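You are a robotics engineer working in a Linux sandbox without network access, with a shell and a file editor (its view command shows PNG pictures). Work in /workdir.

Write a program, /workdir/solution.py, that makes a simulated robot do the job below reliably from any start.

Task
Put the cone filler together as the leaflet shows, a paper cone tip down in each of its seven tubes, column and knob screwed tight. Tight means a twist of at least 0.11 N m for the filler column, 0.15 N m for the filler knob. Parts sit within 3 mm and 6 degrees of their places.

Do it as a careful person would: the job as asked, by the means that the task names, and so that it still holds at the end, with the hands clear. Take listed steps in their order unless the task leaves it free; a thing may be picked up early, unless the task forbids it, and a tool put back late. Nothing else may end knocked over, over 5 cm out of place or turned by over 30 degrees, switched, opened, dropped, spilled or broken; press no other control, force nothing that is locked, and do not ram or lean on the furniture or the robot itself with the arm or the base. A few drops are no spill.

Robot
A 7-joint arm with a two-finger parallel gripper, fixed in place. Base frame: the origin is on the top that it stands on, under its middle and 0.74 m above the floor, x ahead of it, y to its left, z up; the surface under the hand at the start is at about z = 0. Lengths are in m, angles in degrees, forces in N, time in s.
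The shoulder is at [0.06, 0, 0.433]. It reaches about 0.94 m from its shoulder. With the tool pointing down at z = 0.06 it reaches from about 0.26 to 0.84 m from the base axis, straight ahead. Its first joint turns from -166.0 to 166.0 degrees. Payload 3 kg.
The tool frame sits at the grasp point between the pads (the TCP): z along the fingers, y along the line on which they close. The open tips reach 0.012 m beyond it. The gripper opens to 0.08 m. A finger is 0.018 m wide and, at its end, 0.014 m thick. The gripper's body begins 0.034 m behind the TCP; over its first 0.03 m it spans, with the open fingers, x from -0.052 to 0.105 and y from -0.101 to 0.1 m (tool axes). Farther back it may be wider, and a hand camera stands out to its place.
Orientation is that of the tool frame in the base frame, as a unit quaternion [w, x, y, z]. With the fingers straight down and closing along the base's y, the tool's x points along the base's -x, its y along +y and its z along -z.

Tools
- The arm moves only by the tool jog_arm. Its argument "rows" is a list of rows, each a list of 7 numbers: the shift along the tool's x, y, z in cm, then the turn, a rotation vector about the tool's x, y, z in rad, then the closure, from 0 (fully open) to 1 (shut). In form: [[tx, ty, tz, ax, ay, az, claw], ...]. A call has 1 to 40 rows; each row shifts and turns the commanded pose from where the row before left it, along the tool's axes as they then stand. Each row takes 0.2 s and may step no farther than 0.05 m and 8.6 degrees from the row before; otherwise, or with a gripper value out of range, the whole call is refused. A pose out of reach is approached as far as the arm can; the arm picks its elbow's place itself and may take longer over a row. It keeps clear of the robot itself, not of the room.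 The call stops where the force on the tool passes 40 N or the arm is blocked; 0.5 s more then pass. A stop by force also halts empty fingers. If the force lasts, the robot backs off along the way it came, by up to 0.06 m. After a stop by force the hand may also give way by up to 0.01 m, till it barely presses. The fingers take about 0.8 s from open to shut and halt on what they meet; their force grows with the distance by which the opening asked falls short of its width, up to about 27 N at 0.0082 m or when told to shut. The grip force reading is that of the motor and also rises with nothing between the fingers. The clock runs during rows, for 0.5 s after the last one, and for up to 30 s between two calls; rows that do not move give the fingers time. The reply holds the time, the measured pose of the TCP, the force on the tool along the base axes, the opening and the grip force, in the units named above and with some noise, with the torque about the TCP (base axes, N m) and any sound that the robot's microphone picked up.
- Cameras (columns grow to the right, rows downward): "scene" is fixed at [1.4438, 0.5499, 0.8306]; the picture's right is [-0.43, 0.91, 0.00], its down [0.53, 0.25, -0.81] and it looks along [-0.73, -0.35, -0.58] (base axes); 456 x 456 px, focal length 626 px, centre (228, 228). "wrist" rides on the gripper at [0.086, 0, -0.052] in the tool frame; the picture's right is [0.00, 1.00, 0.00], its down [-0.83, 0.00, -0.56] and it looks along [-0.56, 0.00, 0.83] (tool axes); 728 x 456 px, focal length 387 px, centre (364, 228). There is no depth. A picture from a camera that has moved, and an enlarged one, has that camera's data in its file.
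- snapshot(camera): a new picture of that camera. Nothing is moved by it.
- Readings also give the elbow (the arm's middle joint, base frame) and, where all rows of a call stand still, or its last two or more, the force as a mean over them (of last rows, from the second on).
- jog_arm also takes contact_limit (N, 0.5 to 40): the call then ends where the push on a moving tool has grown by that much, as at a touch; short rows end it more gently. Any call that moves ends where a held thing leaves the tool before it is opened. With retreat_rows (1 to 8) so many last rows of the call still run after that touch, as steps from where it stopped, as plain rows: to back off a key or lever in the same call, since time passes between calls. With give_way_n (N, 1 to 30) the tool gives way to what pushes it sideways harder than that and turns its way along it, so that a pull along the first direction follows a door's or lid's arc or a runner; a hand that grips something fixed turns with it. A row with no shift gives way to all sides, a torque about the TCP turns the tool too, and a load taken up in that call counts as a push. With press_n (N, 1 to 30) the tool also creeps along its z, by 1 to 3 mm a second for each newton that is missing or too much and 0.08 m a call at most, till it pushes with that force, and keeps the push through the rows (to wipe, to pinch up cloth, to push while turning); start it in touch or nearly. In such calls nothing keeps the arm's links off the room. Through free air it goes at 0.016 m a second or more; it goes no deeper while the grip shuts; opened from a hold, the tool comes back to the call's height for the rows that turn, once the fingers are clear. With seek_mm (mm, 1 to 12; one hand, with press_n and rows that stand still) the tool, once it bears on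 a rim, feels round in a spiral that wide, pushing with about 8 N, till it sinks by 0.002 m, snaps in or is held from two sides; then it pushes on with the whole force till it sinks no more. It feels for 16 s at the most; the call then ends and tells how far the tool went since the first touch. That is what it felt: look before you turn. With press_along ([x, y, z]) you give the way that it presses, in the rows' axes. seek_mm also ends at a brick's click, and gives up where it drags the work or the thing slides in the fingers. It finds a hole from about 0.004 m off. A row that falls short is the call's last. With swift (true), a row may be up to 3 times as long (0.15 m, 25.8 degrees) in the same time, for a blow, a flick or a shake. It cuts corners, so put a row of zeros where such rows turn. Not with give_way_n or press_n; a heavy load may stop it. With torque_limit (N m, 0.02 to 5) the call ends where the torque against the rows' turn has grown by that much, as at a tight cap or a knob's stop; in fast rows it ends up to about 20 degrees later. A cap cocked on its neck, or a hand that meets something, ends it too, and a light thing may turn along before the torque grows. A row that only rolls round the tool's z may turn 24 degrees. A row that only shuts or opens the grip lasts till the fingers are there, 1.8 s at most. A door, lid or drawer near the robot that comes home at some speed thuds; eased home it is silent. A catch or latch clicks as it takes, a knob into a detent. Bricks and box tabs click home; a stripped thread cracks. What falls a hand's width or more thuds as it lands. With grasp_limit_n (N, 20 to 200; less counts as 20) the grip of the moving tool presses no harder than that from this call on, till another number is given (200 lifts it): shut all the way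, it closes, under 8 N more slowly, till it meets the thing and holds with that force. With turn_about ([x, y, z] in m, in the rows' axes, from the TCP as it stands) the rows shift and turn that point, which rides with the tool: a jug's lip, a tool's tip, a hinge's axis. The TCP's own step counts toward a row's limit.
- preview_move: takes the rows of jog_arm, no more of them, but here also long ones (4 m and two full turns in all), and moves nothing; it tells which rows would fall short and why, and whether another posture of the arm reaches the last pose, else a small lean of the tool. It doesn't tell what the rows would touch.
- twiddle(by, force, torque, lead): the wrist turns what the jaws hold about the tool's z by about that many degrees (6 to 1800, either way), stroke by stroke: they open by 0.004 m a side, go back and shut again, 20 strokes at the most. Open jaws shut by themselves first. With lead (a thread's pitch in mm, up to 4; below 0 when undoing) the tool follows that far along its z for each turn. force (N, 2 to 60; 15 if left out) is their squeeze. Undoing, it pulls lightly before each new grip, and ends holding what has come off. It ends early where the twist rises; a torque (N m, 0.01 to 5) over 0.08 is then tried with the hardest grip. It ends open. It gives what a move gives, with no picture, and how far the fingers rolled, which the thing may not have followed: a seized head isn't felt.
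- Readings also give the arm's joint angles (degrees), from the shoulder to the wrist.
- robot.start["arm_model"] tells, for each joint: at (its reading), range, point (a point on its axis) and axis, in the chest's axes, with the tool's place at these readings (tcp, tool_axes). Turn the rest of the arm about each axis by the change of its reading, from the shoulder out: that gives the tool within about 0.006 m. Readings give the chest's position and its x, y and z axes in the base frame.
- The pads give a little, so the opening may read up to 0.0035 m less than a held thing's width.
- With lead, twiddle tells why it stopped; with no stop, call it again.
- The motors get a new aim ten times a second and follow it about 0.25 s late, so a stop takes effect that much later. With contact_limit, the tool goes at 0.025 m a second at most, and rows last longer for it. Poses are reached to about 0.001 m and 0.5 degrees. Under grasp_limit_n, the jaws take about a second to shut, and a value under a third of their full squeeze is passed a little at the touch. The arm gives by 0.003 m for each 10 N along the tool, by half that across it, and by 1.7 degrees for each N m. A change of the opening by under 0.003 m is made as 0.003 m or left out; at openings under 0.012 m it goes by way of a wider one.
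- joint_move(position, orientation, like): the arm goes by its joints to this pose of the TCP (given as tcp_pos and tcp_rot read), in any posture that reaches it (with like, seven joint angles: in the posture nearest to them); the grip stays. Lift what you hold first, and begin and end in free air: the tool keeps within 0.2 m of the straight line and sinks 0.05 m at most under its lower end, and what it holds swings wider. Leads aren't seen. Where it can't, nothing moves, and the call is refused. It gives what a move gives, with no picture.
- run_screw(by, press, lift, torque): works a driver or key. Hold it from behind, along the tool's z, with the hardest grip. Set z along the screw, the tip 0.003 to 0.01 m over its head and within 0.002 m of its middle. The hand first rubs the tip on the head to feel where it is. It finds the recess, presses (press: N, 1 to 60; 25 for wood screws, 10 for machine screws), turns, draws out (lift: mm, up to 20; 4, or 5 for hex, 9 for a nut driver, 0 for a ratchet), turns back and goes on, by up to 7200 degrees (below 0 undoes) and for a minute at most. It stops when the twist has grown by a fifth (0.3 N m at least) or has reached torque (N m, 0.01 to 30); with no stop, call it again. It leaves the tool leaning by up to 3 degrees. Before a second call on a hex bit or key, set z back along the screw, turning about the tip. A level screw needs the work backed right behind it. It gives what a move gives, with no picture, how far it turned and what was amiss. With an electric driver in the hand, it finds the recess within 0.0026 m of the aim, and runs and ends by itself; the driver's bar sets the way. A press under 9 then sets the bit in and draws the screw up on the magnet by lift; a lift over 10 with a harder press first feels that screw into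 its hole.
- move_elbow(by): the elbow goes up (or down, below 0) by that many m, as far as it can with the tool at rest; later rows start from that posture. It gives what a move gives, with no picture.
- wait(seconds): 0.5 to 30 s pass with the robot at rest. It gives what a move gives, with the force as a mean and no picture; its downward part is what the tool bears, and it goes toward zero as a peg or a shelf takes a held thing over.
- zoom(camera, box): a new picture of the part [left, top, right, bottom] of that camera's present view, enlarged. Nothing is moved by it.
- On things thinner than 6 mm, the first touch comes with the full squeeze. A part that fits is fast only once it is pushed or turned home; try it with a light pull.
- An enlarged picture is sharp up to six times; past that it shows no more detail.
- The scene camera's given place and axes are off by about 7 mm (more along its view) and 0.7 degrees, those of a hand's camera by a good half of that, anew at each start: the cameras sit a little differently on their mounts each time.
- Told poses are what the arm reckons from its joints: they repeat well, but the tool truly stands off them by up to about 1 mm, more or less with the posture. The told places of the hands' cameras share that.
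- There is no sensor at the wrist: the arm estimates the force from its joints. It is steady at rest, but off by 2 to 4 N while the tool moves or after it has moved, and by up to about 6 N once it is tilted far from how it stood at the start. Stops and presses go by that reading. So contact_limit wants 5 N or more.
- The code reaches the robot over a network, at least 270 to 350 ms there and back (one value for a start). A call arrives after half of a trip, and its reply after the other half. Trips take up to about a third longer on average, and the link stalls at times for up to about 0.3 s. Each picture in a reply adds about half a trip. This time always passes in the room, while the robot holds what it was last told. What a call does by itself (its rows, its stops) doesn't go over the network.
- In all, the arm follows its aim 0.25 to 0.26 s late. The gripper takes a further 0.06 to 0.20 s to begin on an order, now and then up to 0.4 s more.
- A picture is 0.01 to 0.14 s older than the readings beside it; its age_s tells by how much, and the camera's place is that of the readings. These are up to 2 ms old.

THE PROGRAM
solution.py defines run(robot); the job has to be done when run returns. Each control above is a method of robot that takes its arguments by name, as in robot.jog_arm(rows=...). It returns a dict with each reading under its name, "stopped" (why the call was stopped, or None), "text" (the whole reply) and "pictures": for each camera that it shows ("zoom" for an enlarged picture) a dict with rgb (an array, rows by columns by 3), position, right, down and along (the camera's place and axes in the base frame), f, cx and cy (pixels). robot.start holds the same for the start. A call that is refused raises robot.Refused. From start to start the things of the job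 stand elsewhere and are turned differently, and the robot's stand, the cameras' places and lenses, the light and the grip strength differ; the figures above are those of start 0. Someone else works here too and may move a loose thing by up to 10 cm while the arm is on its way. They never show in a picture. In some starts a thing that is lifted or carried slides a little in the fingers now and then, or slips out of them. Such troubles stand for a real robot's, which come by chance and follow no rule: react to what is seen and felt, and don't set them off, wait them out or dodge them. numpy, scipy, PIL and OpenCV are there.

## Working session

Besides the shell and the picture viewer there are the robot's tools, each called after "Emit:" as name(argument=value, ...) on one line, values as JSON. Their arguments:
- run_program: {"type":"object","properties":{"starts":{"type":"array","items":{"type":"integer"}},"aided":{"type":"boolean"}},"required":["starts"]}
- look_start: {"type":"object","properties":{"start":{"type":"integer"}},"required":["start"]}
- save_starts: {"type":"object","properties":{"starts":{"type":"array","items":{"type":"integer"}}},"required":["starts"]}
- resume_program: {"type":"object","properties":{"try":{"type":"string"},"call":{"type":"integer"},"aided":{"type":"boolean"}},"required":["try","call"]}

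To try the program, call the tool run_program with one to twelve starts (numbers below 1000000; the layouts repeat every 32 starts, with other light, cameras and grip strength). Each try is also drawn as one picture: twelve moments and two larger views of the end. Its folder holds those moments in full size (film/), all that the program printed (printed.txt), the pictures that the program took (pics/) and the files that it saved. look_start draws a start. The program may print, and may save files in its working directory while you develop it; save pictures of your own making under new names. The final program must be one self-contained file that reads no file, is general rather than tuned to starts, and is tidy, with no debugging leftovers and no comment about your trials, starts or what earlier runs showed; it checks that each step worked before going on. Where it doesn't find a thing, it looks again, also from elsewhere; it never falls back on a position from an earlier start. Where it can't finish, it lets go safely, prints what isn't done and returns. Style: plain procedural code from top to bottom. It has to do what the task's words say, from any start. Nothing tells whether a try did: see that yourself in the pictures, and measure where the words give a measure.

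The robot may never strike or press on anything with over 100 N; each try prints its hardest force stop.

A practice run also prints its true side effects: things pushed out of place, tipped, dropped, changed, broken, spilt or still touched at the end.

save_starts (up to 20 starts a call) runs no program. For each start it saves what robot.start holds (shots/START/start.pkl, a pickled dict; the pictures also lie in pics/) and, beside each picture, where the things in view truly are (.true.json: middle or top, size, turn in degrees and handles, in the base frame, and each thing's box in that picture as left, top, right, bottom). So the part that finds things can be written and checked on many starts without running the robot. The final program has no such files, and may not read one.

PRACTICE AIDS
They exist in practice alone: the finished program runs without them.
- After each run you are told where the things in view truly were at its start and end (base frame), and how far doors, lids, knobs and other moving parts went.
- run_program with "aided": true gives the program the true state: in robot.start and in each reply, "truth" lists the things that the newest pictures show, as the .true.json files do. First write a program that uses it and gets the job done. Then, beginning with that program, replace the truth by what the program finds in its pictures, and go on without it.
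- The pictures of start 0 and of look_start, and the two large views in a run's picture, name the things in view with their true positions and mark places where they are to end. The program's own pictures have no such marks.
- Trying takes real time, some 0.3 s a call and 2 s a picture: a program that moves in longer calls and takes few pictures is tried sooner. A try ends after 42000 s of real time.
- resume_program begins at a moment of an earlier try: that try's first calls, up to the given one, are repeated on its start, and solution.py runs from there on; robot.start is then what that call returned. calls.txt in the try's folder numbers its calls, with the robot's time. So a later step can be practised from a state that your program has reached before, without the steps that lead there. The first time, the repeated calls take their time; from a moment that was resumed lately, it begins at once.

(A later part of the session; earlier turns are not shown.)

```bash
cd /workdir && cat src/20_shapes.py src/50_motion.py && cat dev/y1.py dev/dbg.py dev/x26.py dev/x21.py
```

```text
# ---------------------------------------------------------------- the parts' shapes
# Every part is round. Its origin is the middle of its foot and its z is its axis. An outline is
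# a table of edge points: place and tangent in a frame whose x faces the camera, and the offset
# of the hole that the point belongs to.

RING, PITCH = 0.043, 360 / 7
HOLES = np.array([spin(PITCH * k) @ [RING, 0, 0] for k in range(7)])
BASE_TOP = 0.022


def circle(z, radius, count, arc=(0, 360), offset=(0, 0, 0)):
    a = np.radians(arc[0] + (np.arange(count) + 0.5) / count * (arc[1] - arc[0]))
    c, s, o = np.cos(a), np.sin(a), np.zeros(count)
    return np.c_[radius * c, radius * s, o + z, -s, c, o, np.tile(offset, (count, 1))]


def holes(z, radius, count, arc=(0, 360)):
    return np.vstack([circle(z, radius, count, arc, hole) for hole in HOLES])


def flanks(low, high, low_radius, high_radius, count):
    z, r, o = np.linspace(low, high, count), np.linspace(low_radius, high_radius, count), np.zeros(count)
    slope = (high_radius - low_radius) / (high - low)
    return np.vstack([np.c_[o, side * r, z, o, o + side * slope, o + 1, o, o, o] for side in (-1, 1)])


OUTLINE = {
    'base': np.vstack([circle(0.0208, 0.075, 40), holes(BASE_TOP, 0.0116, 12), holes(0.0202, 0.0101, 12)]),
    'disc': np.vstack([circle(0.004, 0.062, 24, (90, 270)), circle(0.0, 0.062, 16, (-80, 80)),
                       holes(0.0027, 0.0103, 6, (-75, 75)), holes(0.0, 0.0103, 6, (105, 255)),
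                       circle(0.022, 0.0074, 12)]),
    'dish': np.vstack([circle(0.02, 0.0645, 24), circle(0.02, 0.06, 24), circle(0.026, 0.0043, 16),
                       circle(0.026, 0.015, 16), holes(0.010, 0.0091, 8), holes(0.008, 0.0071, 8)]),
    'knob': np.vstack([circle(0.023, 0.0157, 30, (70, 290)), circle(0.025, 0.0137, 20),
                       circle(0.0, 0.011, 6, (-40, 40))]),
    'column': np.vstack([circle(0.13, 0.003, 12), circle(0.1288, 0.004, 8, (90, 270)),
                         flanks(0.099, 0.126, 0.004, 0.004, 8), flanks(0.045, 0.089, 0.007, 0.007, 12),
                         circle(0.093, 0.007, 8, (-70, 70)), circle(0.0942, 0.0058, 8, (-70, 70)),
                         circle(0.04, 0.0114, 10, (-100, 100)), circle(0.04, 0.007, 6, (-70, 70))]),
    'tube': np.vstack([circle(0.105, 0.0097, 28), circle(0.105, 0.0076, 12), circle(0.104, 0.0066, 12),
                       flanks(0.06, 0.1, 0.0097, 0.0097, 6)]),
    'cone': np.vstack([circle(0.109, 0.0055, 28), flanks(0.06, 0.103, 0.0046, 0.0059, 8)]),
}
# In the hand, slim parts show their whole length, with the floor of a tube and the filter of a cone.
HELD_OUTLINE = {
    **OUTLINE,
    'column': np.vstack([OUTLINE['column'], flanks(0.004, 0.036, 0.0119, 0.0119, 5),
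                         circle(0.0, 0.0118, 10, (-70, 70)), circle(0.0115, 0.0118, 8, (-60, 60))]),
    'tube': np.vstack([circle(0.105, 0.0096, 28), circle(0.105, 0.0075, 20), flanks(0.012, 0.07, 0.0093, 0.0093, 7),
                       circle(0.001, 0.0094, 16, (-70, 70)), circle(0.0097, 0.0093, 8, (-45, 45))]),
    'cone': np.vstack([circle(0.109, 0.0056, 32), flanks(0.003, 0.08, 0.0029, 0.0053, 12),
                       circle(0.0, 0.0029, 12, (-70, 70)), circle(0.026, 0.0037, 12, (-70, 70))]),
}
# A leaning hand also sees the near side of the knob that it holds.
KNOB_ASLANT = np.vstack([OUTLINE['knob'], circle(0.0115, 0.0157, 12, (25, 65)), circle(0.0115, 0.0157, 12, (-65, -25)),
                         circle(0.023, 0.0157, 8, (-50, 50)), circle(0.0, 0.011, 6, (-40, 40))])
# Heights and radii along those parts that can lie on their side.
PROFILE = {'column': ([0, 0.04, 0.041, 0.093, 0.094, 0.13], [0.012, 0.012, 0.007, 0.007, 0.004, 0.004]),
           'tube': ([0, 0.105], [0.0094, 0.0094]), 'cone': ([0, 0.109], [0.0029, 0.0056]),
           'knob': ([0, 0.011, 0.012, 0.025], [0.011, 0.011, 0.0157, 0.0157])}
# Points on the lying column, and points just beside it and beyond its ends.
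COLUMN_STEPS = ((0.002, 0.038, 0.012, 10), (0.044, 0.091, 0.007, 10), (0.096, 0.128, 0.004, 8))
ON_COLUMN = np.vstack([flanks(low, high, r / 2, r / 2, count) for low, high, r, count in COLUMN_STEPS])
BY_COLUMN = np.vstack([flanks(low, high, r + 0.002, r + 0.002, count)
                       for low, high, r, count in (*COLUMN_STEPS, (-0.005, 0.134, 0, 2))])
# How steeply their axes can then rise from the foot.
REST_SLOPES = {'column': (-5,), 'tube': (0,), 'cone': (1.4,), 'knob': (21, 0)}
KNOB_ON_ITS_HEAD = np.vstack([circle(0.002, 0.0157, 16, (-75, 75)), circle(0.013, 0.0157, 10, (70, 130)),
                              circle(0.013, 0.0157, 10, (230, 290)), circle(0.025, 0.011, 24), circle(0.025, 0.005, 12)])



# ---------------------------------------------------------------- moving
# The job's state is one dict: the robot, its last readings, its aim, and all that was found.

CRUISE_HEIGHT = 0.185


def take_readings(job, reply, aim=None):
    """Notes a reply. The aim is kept where the arm got there, else it is where the arm is."""
    w, x, y, z = reply['tcp_rot']
    job['reply'] = reply
    job['place'], job['axes'] = np.array(reply['tcp_pos'], float), Rotation.from_quat([x, y, z, w]).as_matrix()
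    arrived = (aim is not None and not reply['stopped'] and np.linalg.norm(aim[0] - job['place']) < 0.003
               and Rotation.from_matrix(aim[1].T @ job['axes']).magnitude() < 0.03)
    job['aim'] = aim if arrived else (job['place'], job['axes'])
    if job['held'] and ('left the tool' in str(reply['stopped']) or reply['gripper_width'] < 0.002):
        lose(job, job['held'], 'slipped out of the fingers')
    return arrived


def forget(job, part):
    job['parts'] = [other for other in job['parts'] if other is not part]


def lose(job, part, how):
    """Strikes a part off the list and reports what became of it."""
    job['held'] = None
    forget(job, part)
    raise Trouble(f"the {part['kind']} {how}")


def move(job, place, axes=None, step=0.03, **options):
    """Goes straight to a pose; tells whether it got there."""
    start, start_axes = job['aim']
    axes = start_axes if axes is None else axes
    twist = Rotation.from_matrix(start_axes.T @ axes).as_rotvec()
    count = int(np.clip(np.ceil(max(np.linalg.norm(place - start) / step, np.linalg.norm(twist) / 0.13)), 1, 40))
    rows = [[*((start_axes @ turn(twist * k / count)).T @ (place - start) * 100 / count), *(twist / count), job['claw']]
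            for k in range(count)]
    return take_readings(job, job['robot'].jog_arm(rows=np.array(rows).tolist(), **options), (np.array(place), axes))


def rise(job, height):
    return move(job, job['aim'][0] + UP * height, step=0.015)


def set_jaws(job, opening, **options):
    """Drives the jaws to an opening; returns the one that they reached."""
    job['claw'] = float(np.clip(1 - opening / 0.08, 0, 1))
    take_readings(job, job['robot'].jog_arm(rows=[[0] * 6 + [job['claw']]], **options), job['aim'])
    return job['reply']['gripper_width']


def way_to(job, goal, height, depth, points):
    """Stances and joint angles up to a height (or higher, to clear the points), across, and down to the goal."""
    start, best = stance_of(*job['aim']), (np.inf, None, None)
    near = start[3] + wrap(goal[3] - start[3])
    for extra in (0, 0.05, 0.1, 0.16):
        if best[0] < extra * 200:
            break
        up = way_up(start, height + extra)
        for heading in (near, near - np.copysign(360, near - start[3])):
            down = way_up([*goal[:3], heading, goal[4]], height + extra)[::-1]
            middle = (up[-1] + down[0]) / 2
            outward = flat(middle[:3] - SHOULDER)
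            middle[:3] += unit(outward) * max(0, 0.42 - np.linalg.norm(outward))
            for across in (between(up[-1], down[0]), between(up[-1], middle) + between(middle, down[0])):
                path = up + across + down[1:]
                cost, q = route(path, job['reply']['joint angles'], depth)
                cost += extra * 200
                if cost < best[0]:
                    rooms = np.array([leeway(job, s[:3], tool_axes(s), points) for s in path])
                    cost += (100 * np.exp(-np.maximum(rooms[1:-1], -0.01) / 0.006)).sum()
                if cost < best[0]:
                    best = (cost, path, q)
    log('way', round(best[0], 1), best[1] and round(max(s[2] for s in best[1]), 3), best[1] and mm(min(leeway(job, s[:3], tool_axes(s), points) for s in best[1])))
    return best[1:]


def follow(job, path, joints, points):
    """Runs along a route by joint moves, each as long as stays close to it or well clear of the points."""
    def is_safe(a, b):
        for k in range(a + 1, b):
            place, axes = forward(joints[a] + (k - a) / (b - a) * (joints[b] - joints[a]))
            end = place + 0.1 * axes[:, 2]
            line = np.array([s[:3] + 0.1 * tool_axes(s)[:, 2] for s in np.linspace(path[k - 1], path[k + 1], 9)])
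            astray = np.linalg.norm(line - end, axis=1).min()
            if astray > 0.006 and (astray > 0.08 or end[2] < line[:, 2].min() - 0.015 or place[2] < CRUISE_HEIGHT - 0.02
                                   or leeway(job, place, axes, points) < 0.02):
                return False
        return True

    at, farthest = 0, len(path) - 1
    while at < len(path) - 1:
        to = next(k for k in range(farthest, at, -1) if is_safe(at, k))
        place, axes = path[to][:3], tool_axes(path[to])
        try:
            reply = job['robot'].joint_move(position=place.tolist(), like=joints[to].tolist(),
                                            orientation=np.roll(Rotation.from_matrix(axes).as_quat(), 1).tolist())
            arrived = take_readings(job, reply, (place, axes))
        except job['robot'].Refused:
            if to > at + 1:
                farthest = (at + to) // 2
                continue
            arrived = move(job, place, axes)
        if not arrived or abs(joints[to] - job['reply']['joint angles']).max() > 40:
            return arrived and to == len(path) - 1
        at, farthest = to, len(path) - 1
    return True


def travel(job, goal, height=None, depth=0.0):
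    """Goes by way of a height to a stance, ready to sink on by a depth; tells whether it got there.

    If the arm leaves the plan, there is a new one. If it meets something, that stance and those like it are barred.
    """
    if height is None:
        height = CRUISE_HEIGHT + (np.linalg.norm(job['held']['offset']) if job['held'] else 0.015)
    points = obstacles(job)
    for _ in range(2 if least_strain(goal) < np.inf else 0):
        if any(gap(goal[:3], other[:3]) < 0.03 and abs(wrap(goal[3] - other[3])) < 45 for other in job['barred']):
            break
        path, joints = way_to(job, goal, height, depth, points)
        if path is None or follow(job, path, joints, points):
            return path is not None
        if job['reply']['stopped']:
            job['barred'].append(goal)
    return False


def camera_pose(place, axes, mount):
    """Where the hand camera is; mount is its shift and turn from the told seat."""
    return place + axes @ (CAMERA_PLACE + mount[:3]), axes @ turn(mount[3:]) @ CAMERA_AXES


def facing(target, heading, lean, distance):
    """The stance in which the hand camera has the target in its middle."""
    axes = tool_axes([0, 0, 0, heading, lean])
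    return np.array([*(target - axes @ (CAMERA_AXES[:, 2] * distance + CAMERA_PLACE)), heading, lean])


def look(job, at=None, enlarge=1.0):
    """A hand camera view, enlarged about a point if one is given. It is blind behind the fingers."""
    if at is None:
        picture = job['robot'].snapshot(camera='wrist')['pictures']['wrist']
    else:
        lens = job['robot'].start['pictures']['wrist']
        half = np.array([lens['cx'], lens['cy']])
        eye, axes = camera_pose(job['place'], job['axes'], job['mount'])
        middle = project({**lens, 'eye': eye, 'axes': axes}, at)
        middle = np.clip(middle, half / enlarge, 2 * half - half / enlarge)
        box = np.r_[middle - half / enlarge, middle + half / enlarge]
        picture = job['robot'].zoom(camera='wrist', box=box.tolist())['pictures']['zoom']
    place, axes = job['place'], told_axes(picture) @ CAMERA_AXES.T
    corners = np.array([corner for box in FINGER_BOXES for corner in itertools.product(*box.T)])
    corners[:, 1] += job['reply']['gripper_width'] / 2 + 0.001
    fingers = [place + (corners * [1, side, 1]) @ axes.T for side in (-1, 1)]
    return {**make_view(picture, *camera_pose(place, axes, job['mount']), fingers), 'tool': (place, axes)}


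def past(view, cloud):
    """The view, also blind behind a cloud of points."""
    cloud = cloud[(cloud - view['eye']) @ view['axes'][:, 2] > 0.01]
    return {**view, **make_view(view, view['eye'], view['axes'], [*view['blind'], cloud])} if len(cloud) else view


def past_held(job, view):
    """The view, also blind behind the part in the hand."""
    if not job['held']:
        return view
    foot, frame = held_pose(job, view['tool'])
    bulk = BULK[job['held']['kind']]
    hull = np.vstack([circle(z, radius + 0.001, 24)[:, :3] for radius, top in bulk for z in (0, top)])
    return past(view, foot + hull @ frame.T)


def past_plate(views, kind):
    """The views for finding a part. A wide one may lie partly under the robot's plate."""
    return [past(view, plate_points(0.068)) for view in views] if kind in WIDE else views
_fit, _survey, _recover, _run0 = fit_part, survey, recover, run
def fit_part(job, kind, hole):
    log('STEP', kind, hole)
    try: _fit(job, kind, hole)
    except Trouble as t:
        log('TROUBLE', t); mark(job, 'trouble%d' % _CALLS[0]); raise
    mark(job, '%s%s' % (kind, '' if hole is None else hole))
def survey(job):
    try: _survey(job)
    except Trouble as t:
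        log('TROUBLE', t); raise
    mark(job, 'stock%d' % _CALLS[0] if job['setbacks'] else 'survey')
def go_on(job, first=0):
    for job['setbacks'] in range(first, 8):
        try:
            if job['setbacks']: recover(job); survey(job)
            assemble(job); print('done'); break
        except Trouble as trouble: print('Setback:', trouble)
def guarded(f):
    def g(robot):
        import traceback
        try: f(robot)
        except Exception: log(traceback.format_exc()); print('EXC', traceback.format_exc()[-400:])
    return g
run = guarded(lambda robot: _run0(_Counted(robot)))


import pickle as _pk, time as _time, base64 as _b64, zlib as _zl
_N = [0]; _CALLS = [0]; _T0 = _time.process_time()
np.set_printoptions(precision=4, suppress=True, linewidth=200)
def log(*a):
    with open('log.txt', 'a') as f: print(*a, file=f)
def keep(view, name, **more):
    d = {k: view[k] for k in ('rgb', 'eye', 'axes', 'f', 'cx', 'cy', 'tool', 'blind') if k in view}
    d.update(more)
    _pk.dump(d, open('%03d_%s.pkl' % (_N[0], name), 'wb')); _N[0] += 1
def mm(v): return np.round(np.asarray(v) * 1000, 1).tolist()
class _Counted:
    def __init__(s, r): s.last = ''; s.truth = None; s._r = r; s.start = r.start; s.Refused = r.Refused
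    def __getattr__(s, n):
        f = getattr(s._r, n)
        def g(**k):
            try: r = f(**k)
            except s._r.Refused as e:
                log('  REFUSED', n, str(e)[:150]); raise
            _CALLS[0] += 1; s.last = n
            if r.get('pictures'): s.truth = r.get('truth')
            if n in ('twiddle',) or k.get('seek_mm') or 'ound' in r['text'] or 'heard' in r['text']: log('  TEXT', n, ' | '.join(l for l in r['text'].split('\n') if l.split(':')[0] not in ('clock','tcp_pos','tcp_rot','contact_force','moment','gripper_width','finger_force','joint angles','elbow','chest position','chest axes')))
            return r
        return g
def mark(job, name):
    d = {k: v for k, v in job.items() if k != 'robot'}
    d['reply'] = {k: v for k, v in d['reply'].items() if k != 'pictures'}
    _pk.dump((d, _CALLS[0], {k: job['robot'].start['pictures']['wrist'][k] for k in ('f', 'cx', 'cy')}), open('mark_%s.pkl' % name, 'wb')); log('MARK', name, _CALLS[0], 'cpu %.0f' % (_time.process_time() - _T0))
def restore(robot):
    job, _CALLS[0], lens = _pk.loads(_zl.decompress(_b64.b64decode(_STATE)))
    job['robot'] = _Counted(robot); job['robot'].start = {'pictures': {'wrist': lens}}
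    for k, v in dict(barred=[], stalled=0, spots=[], racks={'tube': [], 'cone': []}, kept=None, covered=False, setbacks=0, tight={p['kind'] for p in job['parts'] if p['state'] == 'set'}).items(): job.setdefault(k, v)
    for p in job['parts']:
        if p['state'] == 'set' and 'hole' not in p:
            p['hole'] = None if p['kind'] not in ('tube', 'cone') else int(np.argmin([gap(p['place'], seat_of(job, 'tube', k)) for k in range(7)]))
    return job
_take = take_readings
def take_readings(job, reply, aim=None):
    r = reply
    try: ok = _take(job, reply, aim)
    except Trouble:
        log('  #%d LOST t%.0f' % (_CALLS[0], r['clock']), mm(job['place']), r['gripper_width'], r['stopped']); raise
    log('  #%d %s t%.0f' % (_CALLS[0], getattr(job['robot'], 'last', '')[:4], r['clock']), np.round(stance_of(job['place'], job['axes']) * [1000, 1000, 1000, 1, 1], 1).tolist(), 'q', np.round(r['joint angles']).astype(int).tolist(), 'F', r['contact_force'], 'M', r['moment'], 'w', r['gripper_width'], r['finger_force'], '' if ok else 'NOT', r['stopped'] or '')
    return ok
_look = look
def look(job, *a, **k):
    v = _look(job, *a, **k); log('  look', _N[0]); tr = job['robot'].truth; keep(v, 'look', parts=job.get('parts'), mount=job['mount'], truth=tr)
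    if tr and job['held']:
        th = tr['things'] if isinstance(tr, dict) else tr
        foot, frame = held_pose(job); mid = foot + frame[:, 2] * BULK[job['held']['kind']][-1][1] / 2
        t = min(th, key=lambda t: np.linalg.norm(np.array(t.get('centre', [9, 9, 9])) - mid))
        d = (np.array(t['centre']) - mid)
        log('  true', t['name'], mm(job['axes'].T @ d), 'tilt', t.get('tilt'), 'OFF' * int(np.linalg.norm(d) > 0.0028))
    return v
def yaws(job, at):
    lens = job['robot'].start['pictures']['wrist']
    eye, axes = camera_pose(job['place'], job['axes'], job['mount'])
    m = project({**lens, 'eye': eye, 'axes': axes}, at)
    m = np.clip(m, [40, 25], [688, 431])
    tr = job['robot'].zoom(camera='wrist', box=[m[0] - 40, m[1] - 25, m[0] + 40, m[1] + 25]).get('truth')
    return {t['name'].split()[1]: t.get('yaw') for t in (tr['things'] if isinstance(tr, dict) else tr or []) if 'cone' not in t['name']}
def twid(job, by, torque, at, force=60):
    t0 = job['reply']['clock']
    r = job['robot'].twiddle(by=by, force=force, torque=torque, lead=1.25 * np.sign(by)); take_readings(job, r)
    job['claw'] = 1 - r['gripper_width'] / 0.08
    log('TW by %s T %.3f rolled %s strokes %s %s dt %.0f' % (by, torque, r['fingers rolled'], r['strokes'], 'STOP' if r['stopped'] else '-', r['clock'] - t0), yaws(job, at))
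    return r
@guarded
def run(robot):
    job = restore(robot)
    take_readings(job, job['robot'].wait(seconds=0.5))
    part = part_in(job, 'column'); seat = seat_of(job, 'column', None)
    heading = stance_of(*job['aim'])[3]
    place = seat + UP * GRIP['column'][0]; at = seat + UP * 0.07
    move(job, place, step=0.01)
    unwind(job, place, heading + 60)
    log('TW start', yaws(job, at))
    for torque in (0.03, 0.06, 0.09, 0.12, 0.15, 0.18):
        for _ in range(6):
            if twid(job, 6, torque, at)['stopped']: break
    unwind(job, place, heading + 60)
    twid(job, 100, 0.3, at)
    for torque in (0.12, 0.15, 0.17, 0.19):
        unwind(job, place, heading + 60)
        twid(job, 12, torque, at)
@guarded
def run(robot):
    job = restore(robot)
    take_readings(job, job['robot'].wait(seconds=0.5))
    go_on(job)
```

```bash
cd /workdir && cat src/70_work.py; cat dev/tw2.py; ls runs | tail -30
```

```text
def depth_behind(mask):
    """For each cell of a square grid, over how many cells the mask covers the line to it from the grid's middle."""
    middle = (len(mask) - 1) / 2
    offsets = np.indices(mask.shape) - middle
    hits = [ndimage.map_coordinates(mask, middle + offsets * share, order=0) for share in np.linspace(0, 1, 100)]
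    return np.mean(hits, 0) * np.hypot(*offsets)


def map_table(views, middle, parts):
    """Points on whatever else covers the table, and the roomiest bare spots near the filler.

    Wood is as high as the racks. All else is taken to rise like the leaflet, from the edge that faces the filler.
    """
    cells, square = grid(flat(middle), 0.6, 0.01), np.ones((3, 3))
    bare = ndimage.binary_opening(colour_share(views, 'pink', cells) > 0.1, square)
    if not bare.any():
        raise Trouble('the table was not made out')
    corners = cv2.convexHull(np.argwhere(bare)[:, ::-1].astype(np.int32))
    top = cv2.fillConvexPoly(np.zeros(bare.shape, np.uint8), corners, 1) > 0
    bare |= top & ndimage.binary_opening(colour_share(views, 'table', cells) > 0.7, square)
    covered = top & ~bare & ((cells < STAND[0]) | (cells > STAND[1])).any(2)
    room = ndimage.distance_transform_edt(bare) * 0.01
    known = [cylinder for part in parts if part['state'] != 'held' for cylinder in footprint(part) + holder(part)]
    for place, radius, _ in known:
        covered &= gap(cells, place) > radius + 0.015
        room = np.minimum(room, gap(cells, place) - radius)
    covered, wood = ndimage.binary_opening(covered, square), colour_share(views, 'yellow', cells + UP * HOLDER[1]) > 0.6
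    depth = depth_behind(ndimage.binary_opening(covered & ~wood, square)) * 0.01
    heights = covered * np.where(wood, HOLDER[1], np.clip(2 * depth, HOLDER[1], 0.28))
    merit = np.minimum(room, 0.09) - np.maximum(abs(gap(cells, SHOULDER) - 0.5) - 0.14, 0) - gap(cells, middle) / 20
    merit[(gap(cells, middle) > 0.22) | (depth > 0.03)], spots = -1, []
    for _ in range(6):
        spots.append(cells[np.unravel_index(merit.argmax(), merit.shape)])
        merit[gap(cells, spots[-1]) < 0.04] = -1
    return (cells + heights[..., None] * UP)[covered], spots


# ---------------------------------------------------------------- looking the table over
# A part is 'loose' where it was laid out, a 'stray' anywhere else, 'held', or 'set' in the filler.

STEPS = [('column', None), ('disc', None), *(('tube', k) for k in range(7)), *(('cone', k) for k in range(7)),
         ('dish', None), ('knob', None)]
COUNT = {'disc': 1, 'dish': 1, 'tube': 7, 'cone': 7, 'knob': 1, 'column': 1}
# Height of each part's foot in the finished filler, and of the mouth that it has to find.
SEAT = {'base': 0.0, 'column': BASE_TOP, 'disc': 0.062, 'tube': 0.01, 'cone': 0.0145, 'dish': 0.116, 'knob': 0.142}
MOUTH = {'column': 0.034, 'disc': 0.152, 'tube': 0.066, 'cone': 0.115, 'dish': 0.152, 'knob': 0.152}
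# The least score of a part from afar, from close by, on its side, and in the filler.
LIKELY = {'disc': 0.6, 'dish': 0.55, 'tube': 0.42, 'cone': 0.42, 'knob': 0.7, 'column': 0.35}
SURE = {'disc': 0.5, 'dish': 0.5, 'tube': 0.45, 'cone': 0.55, 'knob': 0.7, 'column': 0.45}
LYING = {'tube': 0.38, 'cone': 0.38, 'knob': 0.6, 'column': 0.55}
IN_PLACE = {'disc': 0.6, 'dish': 0.55, 'tube': 0.5, 'cone': 0.77, 'knob': 0.6, 'column': 0.42}


def least_score(part):
    return (LYING if is_lying(part) else SURE)[part['kind']]


def parts_of(job, kind, state):
    return [part for part in job['parts'] if part['kind'] == kind and part['state'] == state]


def missing(job, kind):
    return COUNT[kind] - sum(part['kind'] == kind for part in job['parts'])


def part_in(job, kind, hole=None):
    return next((part for part in parts_of(job, kind, 'set') if part['hole'] == hole), None)


def is_set(job, kind, hole=None):
    return part_in(job, kind, hole) is not None


def seat_of(job, kind, hole):
    base = job['base']
    return base['place'] + UP * SEAT[kind] + (0 if hole is None else base['frame'] @ HOLES[hole])


def lifted(outline, height):
    return outline + np.r_[0, 0, height, np.zeros(6)]


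def overviews(job, middle):
    """Views from high above that cover the table about a middle; other ones after each setback."""
    out, swing, views = unit(flat(middle - SHOULDER)), (0, 25, -25)[job['setbacks'] % 3], []
    for ahead, aside, heading, lean in ((0.2, 0.08, 0, 15), (0.02, -0.08, 0, 28), (0.02, 0.1, 180, 34), (-0.12, -0.05, 180, 18)):
        target = flat(middle) + ahead * out + aside * np.cross(UP, out)
        if any(travel(job, facing(target, bearing(out) + heading + angle, lean, 0.58), 0.33) for angle in (swing, 0)):
            views.append(past_held(job, look(job)))
    if not views:
        raise Trouble('the table could not be looked over')
    return views


def closer_views(job, target, distance, enlarge=1.0, count=2):
    """Views of a target from well apart, as far as the arm can take them."""
    points, radial, views, taken = obstacles(job), bearing(target - SHOULDER), [], []
    stances = [facing(target, radial + heading, lean, distance) for heading in range(-180, 180, 20) for lean in (10, 20, 35)]
    costs = [crowding(s, 0.08, around(points, s[:3])) + s[4] / 6 for s in stances]
    for stance in (stances[k] for k in np.argsort(costs) if costs[k] < 25):
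        if len(views) < count and all(abs(wrap(stance[3] - other)) > 50 for other in taken) and travel(job, stance):
            views.append(past_held(job, look(job, target, enlarge)))
            taken.append(stance[3])
    return views


def calibrate(job, base):
    """Circles over the base to learn how the hand camera sits; returns the views."""
    views, radial = [], bearing(base - SHOULDER)
    for height, enlarge, headings in ((0.125, 1.0, (180, 90, 0, -90)), (0.23, 1.7, (-90, 0, 90, 180))):
        for heading in headings:
            if travel(job, np.array([*base[:2], height, radial + heading, 0]), height if views else 0.28):
                views.append(look(job, base + UP * BASE_TOP, enlarge))
    solved = solve_mount(views, base)
    if solved is None:
        raise Trouble('the hand camera could not be calibrated')
    job['mount'] = solved[0]
    return [remount(view, job['mount']) for view in views]


def find_base(job, views):
    """Finds the bare base and calibrates the hand camera on it; returns the close views."""
    found = best_first(entry for view in views for entry in spot([view], 'base', SHOULDER, 0.75))
    if not found or found[0][0] < 0.5:
        raise Trouble('the base was not found')
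    close = calibrate(job, found[0][1])
    _, place, frame = locate(close, OUTLINE['base'], found[0][1], 0.025)
    job['base'] = {'kind': 'base', 'place': place, 'frame': frame, 'state': 'set', 'hole': None}
    job['parts'] = [job['base']]
    return close


def follow_filler(job, views, guess):
    """Finds the filler near a guess and, if it has moved, moves its parts along."""
    base = job['base']
    outlines = [OUTLINE['base']] + [lifted(OUTLINE['disc'], SEAT['disc'])] * is_set(job, 'disc')
    if is_set(job, 'dish'):
        outlines = [OUTLINE['base'][:40], lifted(OUTLINE['dish'], SEAT['dish'])]
    elif len(parts_of(job, 'tube', 'set')) > 3:
        outlines = [outline[:40] for outline in outlines] + [holes(MOUTH['cone'], 0.0097, 12)]
    score, place, frame = locate(views, np.vstack(outlines), guess, 0.012)
    angle = wrap(bearing(frame[:, 0]) - bearing(base['frame'][:, 0]), PITCH)
    log('filler', round(score, 2), mm(place - base['place']), round(angle, 1))
    if score < 0.25:
        raise Trouble('the filler was not found')
    if gap(place, base['place']) > 0.0015 or abs(angle) > 1.5:
        base.update(place=flat(place) + UP * base['place'][2], frame=spin(angle) @ base['frame'])
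        for part in (part for part in job['parts'] if part['state'] == 'set'):
            part['place'] = seat_of(job, part['kind'], part['hole'])


def review_filler(job, guess):
    """Looks what is in the filler: the tubes and cones until they are covered, and the part that is due.

    A cone's mouth is told from that of an empty tube by its height and by the paper's colour.
    """
    views = closer_views(job, flat(guess) + UP * 0.08, 0.3, 1.5, 3)
    if len(views) < 2:
        raise Trouble('the filler could not be looked at')
    follow_filler(job, views, guess)
    if not job['covered']:
        job['parts'] = [part for part in job['parts'] if part['state'] != 'set' or part['hole'] is None]
    for k, (kind, hole) in enumerate(STEPS):
        due = (is_set(job, 'tube', hole) if kind == 'cone' else is_set(job, 'disc') if kind == 'tube'
               else all(is_set(job, *step) for step in STEPS[:k]))
        if due and not is_set(job, kind, hole) and missing(job, kind):
            seat, coarse = seat_of(job, kind, hole), [shrink(view, guess + UP * 0.12, 0.0005) for view in views]
            if kind == 'cone':
                seat = flat(part_in(job, 'tube', hole)['place']) + UP * seat[2]
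            places = np.array([grid(seat + UP * height, 0.0035, 0.0005) for height in np.arange(-0.012, 0.045, 0.001)])
            score, place, frame = search(coarse, OUTLINE[kind][:28 if kind == 'cone' else None], places)
            if kind == 'cone':
                score += 0.2 * colour_share(views, 'yellow', place + circle(0.109, 0.003, 12)[None, :, :3]).mean()
            log('review', kind, hole, round(score, 2), mm(place - seat))
            if score > IN_PLACE[kind] and place[2] > seat[2] - 0.005:
                seated = place[2] < seat[2] + 0.005 or kind in SCREWED
                job['parts'].append({'kind': kind, 'place': place, 'frame': frame, 'hole': hole,
                                     'state': 'set' if seated else 'stray'})


def is_apart(job, place, margin):
    return all(gap(place, middle) > radius + margin for part in job['parts'] if part['state'] != 'held'
               for middle, radius, _ in footprint(part))


def is_walled_off(job, part):
    """Whether a part would be at or behind something tall, as seen from the filler. A lying one needs more room."""
    line = np.linspace(job['base']['place'], middle_of(part), 30)
    return gap(line[:, None], job['fixed'][job['fixed'][:, 2] > 0.11]).min() < (0.095 if is_lying(part) else 0.05)


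def note_loose(job, views, kind, middle, reach, least):
    """Lists anew those parts of a kind that stand about loose."""
    job['parts'] = [part for part in job['parts'] if part['kind'] != kind or part['state'] != 'loose']
    count = missing(job, kind)
    if count:
        found = spot(views, kind, middle, reach, count + (10 if kind == 'cone' else 3))
        found = [entry for entry in found if is_apart(job, entry[1], 0.02)]
        log(kind, [round(float(e[0]), 2) for e in found], [mm(e[1]) for e in found[:count]])
        job['parts'] += [{'kind': kind, 'place': place, 'frame': frame, 'state': 'loose'}
                         for score, place, frame in found[:count] if score > least]


def check_stray(job, guess):
    """Lists a part that a closer look finds near a guess. From afar, a knob looks much the same whichever way up it is."""
    close = closer_views(job, middle_of(guess), 0.28, 1.3)
    poses = [(guess['place'], guess['frame'])]
    if guess['kind'] == 'knob':
        poses = [lying_pose('knob', middle_of(guess), 0, slope) for slope in (90, -90, 0)]
    for place, frame in poses if close else []:
        part = {'kind': guess['kind'], 'place': place, 'frame': frame, 'state': 'stray'}
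        score, part['place'], part['frame'] = pin_down(close, part, 0.02)
        log('stray', part['kind'], round(float(score), 2), mm(middle_of(part)), is_lying(part) and round(bearing(part['frame'][:, 2])))
        if score > least_score(part) and (part['kind'] == 'column' or is_apart(job, middle_of(part), 0)):
            job['parts'].append(part)
            return


def note_overlooked(job, views, kind):
    """Looks closer at the likeliest free place of a part that was half hidden from afar, or taken for another."""
    found = [entry for entry in spot(views, kind, job['base']['place'], 0.5, 4) if is_apart(job, entry[1], 0.02)]
    log('overlooked', kind, [round(float(e[0]), 2) for e in found])
    if found and found[0][0] > 0.35:
        check_stray(job, {'kind': kind, 'place': found[0][1], 'frame': found[0][2]})


def note_strays(job, views, kind):
    """Looks for small parts that stand or lie where they fell. Only the column is told apart on top of another part."""
    middle = job['base']['place']
    standing = [entry for looks in LANDINGS for entry in spot(views, kind, middle, 0.5, 10, looks)
                if kind == 'column' or is_apart(job, entry[1], 0.003)]
    lying = spot_lying(views, kind, middle, 0.5, 0.002, np.arange(0, 360, 4 if kind in SLIM else 30), 12)
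    likely = []
    for found in (standing, lying):
        guesses = [(score, {'kind': kind, 'place': place, 'frame': frame}) for score, place, frame in best_first(found)]
        likely += [(score, guess) for score, guess in guesses if score > 0.33 and not is_walled_off(job, guess)][:3]
    for _, guess in best_first(likely):
        known = any(gap(middle_of(guess), middle_of(other)) < 0.008 + 0.02 * is_lying(guess)
                    for other in job['parts'] if other['state'] == 'stray')
        if missing(job, kind) and not known:
            check_stray(job, guess)


def rack_of(job, kind):
    """A list with the middle of those parts of a kind that stand together, if any do."""
    places = np.array([part['place'] for part in parts_of(job, kind, 'loose')])
    return [places[gap(places, places[0]) < 0.14].mean(0)] if len(places) else []


def take_stock(job, views, more):
    """Lists the parts on the table and the clutter, with a closer look at the racks."""
    def chart():
        clutter, job['spots'] = map_table([*views, *more], job['base']['place'], job['parts'])
        job['fixed'] = np.vstack([clutter, robot_stand()])

    for kind in COUNT:
        note_loose(job, views, kind, job['base']['place'], 0.5, LIKELY[kind])
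    chart()
    for kind, known in job['racks'].items():
        for rack in known + rack_of(job, kind) if missing(job, kind) or rack_of(job, kind) else []:
            close = closer_views(job, rack + UP * 0.07, 0.33)
            if close:
                note_loose(job, close, kind, rack, 0.2, LIKELY[kind] + 0.1)
            if rack_of(job, kind):
                job['racks'][kind] = rack_of(job, kind)
                break
    for knob in parts_of(job, 'knob', 'loose') if job['setbacks'] else []:
        forget(job, knob)
        check_stray(job, knob)
    for note, kinds in ((note_overlooked, (*WIDE, 'column')), (note_strays, PROFILE)):
        for kind in kinds:
            if missing(job, kind):
                note(job, views, kind)
    chart()


def survey(job):
    """Finds the filler, what is in it, and all else."""
    picture = job['robot'].snapshot(camera='scene')['pictures']['scene']
    scene = make_view(picture, np.array(picture['position'], float), told_axes(picture))
    if job['base']:
        views, close = overviews(job, job['base']['place']), []
        coarse = [shrink(view, job['base']['place'], 0.002) for view in views]
        job['parts'] = [part for part in job['parts'] if part['state'] in ('set', 'held')]
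        review_filler(job, search(coarse, OUTLINE['base'][:40], grid(job['base']['place'], 0.14, 0.002))[1])
    else:
        found = spot([scene], 'base', SHOULDER, 0.75)
        views = overviews(job, found[0][1] if found else job['place'])
        close = find_base(job, views)
        views = [remount(view, job['mount']) for view in views]
    take_stock(job, views, [*close, scene])
import glob,re,sys
rows=[]
for f in sorted(glob.glob('/workdir/runs/0[4-8]*/log.txt')):
    step=None; tw=[]; foot=None; F=0
    for l in open(f):
        if l.startswith('STEP'): step=l.split()[1]; tw=[]
        if step!='knob': continue
        if l.startswith('FOOT'): foot=eval(l[4:])
        m=re.search(r' w 0\.030\d* ([\d.]+)',l)
        if m: F=float(m[1])
        m=re.search(r'fingers rolled: ([\d.]+) \| strokes: (\d+)(.*)',l)
        if m: tw.append(float(m[1]))
        if l.startswith('SEATED knob') or l.startswith('TROUBLE'):
            if tw: rows.append((int(sum(tw)),len(tw),foot and foot[2],int(F),f.split('/')[3][:3]+'_'+f.split('/')[3][9:]))
            tw=[]
print('; '.join(' '.join(map(str,r)) for r in sorted(rows)))
078_start215
079_start220
080_start212
081_start224
081_start225
081_start226
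081_start227
081_start228
081_start229
081_start230
081_start231
081_start241
081_start245
081_start251
081_start252
082_start232
082_start233
082_start234
082_start235
082_start236
082_start237
082_start238
082_start239
082_start240
082_start242
082_start243
082_start247
083_start231
084_start231
085_start231
```

```bash
cd /workdir && for r in 083 084 085; do echo == $r; grep -h "^TW\|TEXT twid" runs/${r}_start231/log.txt | cut -c1-220 | head -70; done; grep -n "RELEASE\b\|GRIP\b" src/*.py | head; grep -n -A3 "^GRIP\|^RELEASE" src/*.py
```

```text
== 083
  TEXT twiddle mean force: [-0.61, -1.17, -0.3] | fingers rolled: 11.0 | strokes: 2 | stopped: the twist at the wrist rose to the torque asked for
  TEXT twiddle mean force: [0.26, -1.14, -0.95] | fingers rolled: 22.0 | strokes: 2 | stopped: the twist at the wrist rose to the torque asked for
  TEXT twiddle mean force: [-0.27, -0.69, -0.27] | fingers rolled: 200.0 | strokes: 2
  TEXT twiddle mean force: [-1.12, -0.26, -0.99] | fingers rolled: 200.0 | strokes: 2
  TEXT twiddle mean force: [-0.14, -0.02, 1.07] | fingers rolled: 200.0 | strokes: 2
== 084
  TEXT twiddle mean force: [0.17, -1.96, 1.75] | fingers rolled: 900.0 | strokes: 6
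  TEXT twiddle mean force: [-0.32, -1.07, 0.72] | fingers rolled: 900.0 | strokes: 6
  TEXT twiddle mean force: [-0.27, -1.15, 0.84] | fingers rolled: 170.0 | strokes: 2
== 085
TW start {'base': -2.0, 'disc': -16.0}
  TEXT twiddle mean force: [0.37, -1.4, -0.93] | fingers rolled: 0.0 | strokes: 2 | stopped: the twist at the wrist rose to the torque asked for
TW by 6 T 0.030 rolled 0.0 strokes 2 STOP dt 13 {'base': -2.0, 'disc': -16.0}
  TEXT twiddle mean force: [-0.23, -0.21, 0.57] | fingers rolled: 0.0 | strokes: 2 | stopped: the twist at the wrist rose to the torque asked for
TW by 6 T 0.060 rolled 0.0 strokes 2 STOP dt 13 {'base': -2.0, 'disc': -16.0}
  TEXT twiddle mean force: [0.36, -0.41, -0.05] | fingers rolled: 0.0 | strokes: 2 | stopped: the twist at the wrist rose to the torque asked for
TW by 6 T 0.090 rolled 0.0 strokes 2 STOP dt 13 {'base': -2.0, 'disc': -16.0}
  TEXT twiddle mean force: [0.25, -1.71, -0.82] | fingers rolled: 0.0 | strokes: 2 | stopped: the twist at the wrist rose to the torque asked for
TW by 6 T 0.120 rolled 0.0 strokes 2 STOP dt 14 {'base': -2.0, 'disc': -16.0}
  TEXT twiddle mean force: [0.62, -0.35, -0.34] | fingers rolled: 0.0 | strokes: 2 | stopped: the twist at the wrist rose to the torque asked for
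TW by 6 T 0.150 rolled 0.0 strokes 2 STOP dt 13 {'base': -2.0, 'disc': -16.0}
  TEXT twiddle mean force: [-0.13, -0.54, -0.98] | fingers rolled: 0.0 | strokes: 2 | stopped: the twist at the wrist rose to the torque asked for
TW by 6 T 0.180 rolled 0.0 strokes 2 STOP dt 13 {'base': -2.0, 'disc': -16.0}
  TEXT twiddle mean force: [0.37, -0.45, -2.09] | fingers rolled: 100.0 | strokes: 2
TW by 100 T 0.300 rolled 100.0 strokes 2 - dt 9 {'base': -2.0, 'disc': -16.0}
  TEXT twiddle mean force: [-0.31, -1.99, 0.63] | fingers rolled: 1.0 | strokes: 2 | stopped: the twist at the wrist rose to the torque asked for
TW by 12 T 0.120 rolled 1.0 strokes 2 STOP dt 13 {'base': -2.0, 'disc': -16.0}
  TEXT twiddle mean force: [0.55, -0.69, 0.38] | fingers rolled: 1.0 | strokes: 2 | stopped: the twist at the wrist rose to the torque asked for
TW by 12 T 0.150 rolled 1.0 strokes 2 STOP dt 12 {'base': -2.0, 'disc': -16.0}
  TEXT twiddle mean force: [0.71, -0.35, -0.15] | fingers rolled: 1.0 | strokes: 2 | stopped: the twist at the wrist rose to the torque asked for
TW by 12 T 0.170 rolled 1.0 strokes 2 STOP dt 12 {'base': -2.0, 'disc': -16.0}
  TEXT twiddle mean force: [-0.31, -0.66, 0.18] | fingers rolled: 1.0 | strokes: 2 | stopped: the twist at the wrist rose to the torque asked for
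TW by 12 T 0.190 rolled 1.0 strokes 2 STOP dt 12 {'base': -2.0, 'disc': -16.0}
src/75_pick.py:6:GRIP = {'column': (0.0975, 0.014, 0.03), 'disc': (0.0185, 0.03, 0.045), 'tube': (0.1, 0.019, 0.028),
src/75_pick.py:9:RELEASE = {'column': (0.028, 0.024), 'disc': (0.103, 0.04), 'tube': (0.016, 0.024),
src/75_pick.py:38:    height, opening = RELEASE[kind]
src/75_pick.py:45:    height, _, opening = GRIP[kind]
src/75_pick.py:48:        ends = seat_stances(job, part, flat(seat) + UP * (RELEASE[kind][0] + height), lean)
src/75_pick.py:71:    view = look(job) if is_lying(part) else look(job, part['place'] + UP * (GRIP[kind][0] * 0.8), ENLARGE[kind])
src/75_pick.py:85:    if not max(-0.006, -GRIP[kind][1] / 2) < width - GRIP[kind][1] < 0.003:
src/75_pick.py:86:        set_jaws(job, GRIP[kind][2])
src/75_pick.py:105:    set_jaws(job, GRIP[kind][2])
src/75_pick.py:110:    stance = raised(moved_with(planned, before, part), BULK[kind][-1][1] + 0.024 - GRIP[kind][0])
src/75_pick.py:6:GRIP = {'column': (0.0975, 0.014, 0.03), 'disc': (0.0185, 0.03, 0.045), 'tube': (0.1, 0.019, 0.028),
src/75_pick.py-7-        'cone': (0.092, 0.0115, 0.022), 'dish': (0.0245, 0.03, 0.045), 'knob': (0.02, 0.031, 0.044)}
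src/75_pick.py-8-# Height of the part's foot when it is let go on the filler, and the opening that lets it go.
src/75_pick.py:9:RELEASE = {'column': (0.028, 0.024), 'disc': (0.103, 0.04), 'tube': (0.016, 0.024),
src/75_pick.py-10-           'cone': (0.045, 0.02), 'dish': (0.117, 0.04), 'knob': (0.15, 0.044)}
src/75_pick.py-11-# How high the hand stops over a grip, and the foot of a part over the filler, before they sink straight down.
src/75_pick.py-12-HOVER, OVER_FILLER = 0.07, 0.175
```

```bash
cd /workdir && grep -h "TEXT twid" runs/081_start231/log.txt runs/081_start225/log.txt | cut -c1-400; python3 dev/tw2.py | cut -c1-3500
```

```text
  TEXT twiddle mean force: [0.73, -1.61, -0.14] | fingers rolled: 900.0 | strokes: 6
  TEXT twiddle mean force: [-0.46, -0.84, -0.98] | fingers rolled: 470.0 | strokes: 4
  TEXT twiddle mean force: [-0.86, -2.02, 1.55] | fingers rolled: 900.0 | strokes: 6
  TEXT twiddle mean force: [-0.49, -1.4, 0.64] | fingers rolled: 900.0 | strokes: 6
  TEXT twiddle mean force: [-0.17, -0.81, 1.28] | fingers rolled: 294.0 | strokes: 4 | stopped: the twist at the wrist rose to the torque asked for
  TEXT twiddle mean force: [1.05, -0.11, 0.07] | fingers rolled: 900.0 | strokes: 6
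  TEXT twiddle mean force: [-0.85, 0.5, -0.48] | fingers rolled: 482.0 | strokes: 4
  TEXT twiddle mean force: [-0.12, -1.31, 0.23] | fingers rolled: 900.0 | strokes: 6
  TEXT twiddle mean force: [-0.34, -0.55, -1.22] | fingers rolled: 900.0 | strokes: 6
  TEXT twiddle mean force: [-1.11, -0.26, -0.2] | fingers rolled: 295.0 | strokes: 4 | stopped: the twist at the wrist rose to the torque asked for
2055 3 150.4 0 044_34; 2055 3 150.6 45 081_245; 2068 3 150.5 24 042_14; 2069 3 149.7 35 041_1; 2069 3 149.9 23 077_221; 2069 3 150.0 25 077_216; 2069 3 150.1 22 057_41; 2069 3 150.1 29 077_213; 2069 3 150.1 31 043_37; 2069 3 150.1 34 041_9; 2069 3 150.1 35 043_39; 2069 3 150.2 38 081_230; 2069 3 150.3 28 042_12; 2069 3 150.3 33 071_83; 2069 3 150.3 38 081_227; 2069 3 150.4 29 072_130; 2069 3 150.4 30 057_37; 2069 3 150.4 34 056_168; 2069 3 150.4 34 061_107; 2069 3 150.4 40 057_106; 2069 3 150.5 33 056_139; 2069 3 150.5 41 076_40; 2069 3 150.5 42 072_135; 2069 3 150.5 43 041_11; 2069 3 150.6 28 056_110; 2069 3 150.6 30 072_133; 2069 3 150.6 32 057_47; 2069 3 150.6 39 062_21; 2069 3 150.6 39 081_229; 2069 3 150.7 33 057_168; 2069 3 150.8 22 044_41; 2069 3 150.8 28 042_13; 2069 3 150.8 40 081_241; 2069 3 150.9 20 042_36; 2069 3 151.1 21 081_228; 2069 3 151.1 22 081_252; 2069 3 151.1 30 077_218; 2069 3 151.2 27 041_38; 2069 3 151.3 37 062_20; 2069 3 151.5 19 041_10; 2069 3 151.6 22 056_174; 2069 3 151.6 41 071_113; 2069 3 152.0 35 072_128; 2070 3 149.8 35 072_134; 2070 3 150.3 29 081_251; 2070 3 150.3 32 072_132; 2070 3 150.5 44 061_98; 2075 3 150.1 32 061_102; 2075 3 150.6 32 057_70; 2075 3 150.7 24 061_108; 2075 3 151.2 31 057_99; 2079 3 150.2 35 043_35; 2079 3 150.4 33 057_164; 2079 3 151.2 33 056_164; 2080 3 149.4 20 077_222; 2080 3 149.7 29 072_129; 2080 3 150.1 40 060_141;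 2080 3 150.1 40 075_40; 2080 3 150.3 23 077_214; 2080 3 150.4 34 057_139; 2080 3 150.7 25 081_226; 2080 3 150.9 27 041_34; 2080 3 151.0 37 072_131; 2080 3 151.4 41 075_31; 2080 3 152.0 35 075_26; 2080 3 152.1 38 056_143; 2081 3 150.3 38 071_104; 2094 3 150.4 29 081_231; 2094 3 150.9 31 043_44; 2095 3 150.1 42 077_223; 2095 3 150.2 23 062_17; 2095 3 150.2 28 056_129; 2095 3 150.3 34 075_49; 2095 3 150.3 37 081_225; 2095 3 150.6 39 057_143; 2095 3 150.7 23 071_81; 2095 3 150.8 39 056_141; 2095 3 151.7 41 077_212; 2095 3 152.4 28 062_18; 2101 3 150.8 33 056_70; 2101 3 151.1 32 043_47; 2102 3 150.7 34 077_217; 2105 3 150.8 21 040_6; 2105 3 151.0 27 062_16; 2106 3 150.2 0 057_34; 2106 3 150.2 31 081_224; 2121 3 151.9 33 056_46; 2146 3 151.5 42 044_33; 2157 3 151.7 41 056_106
```

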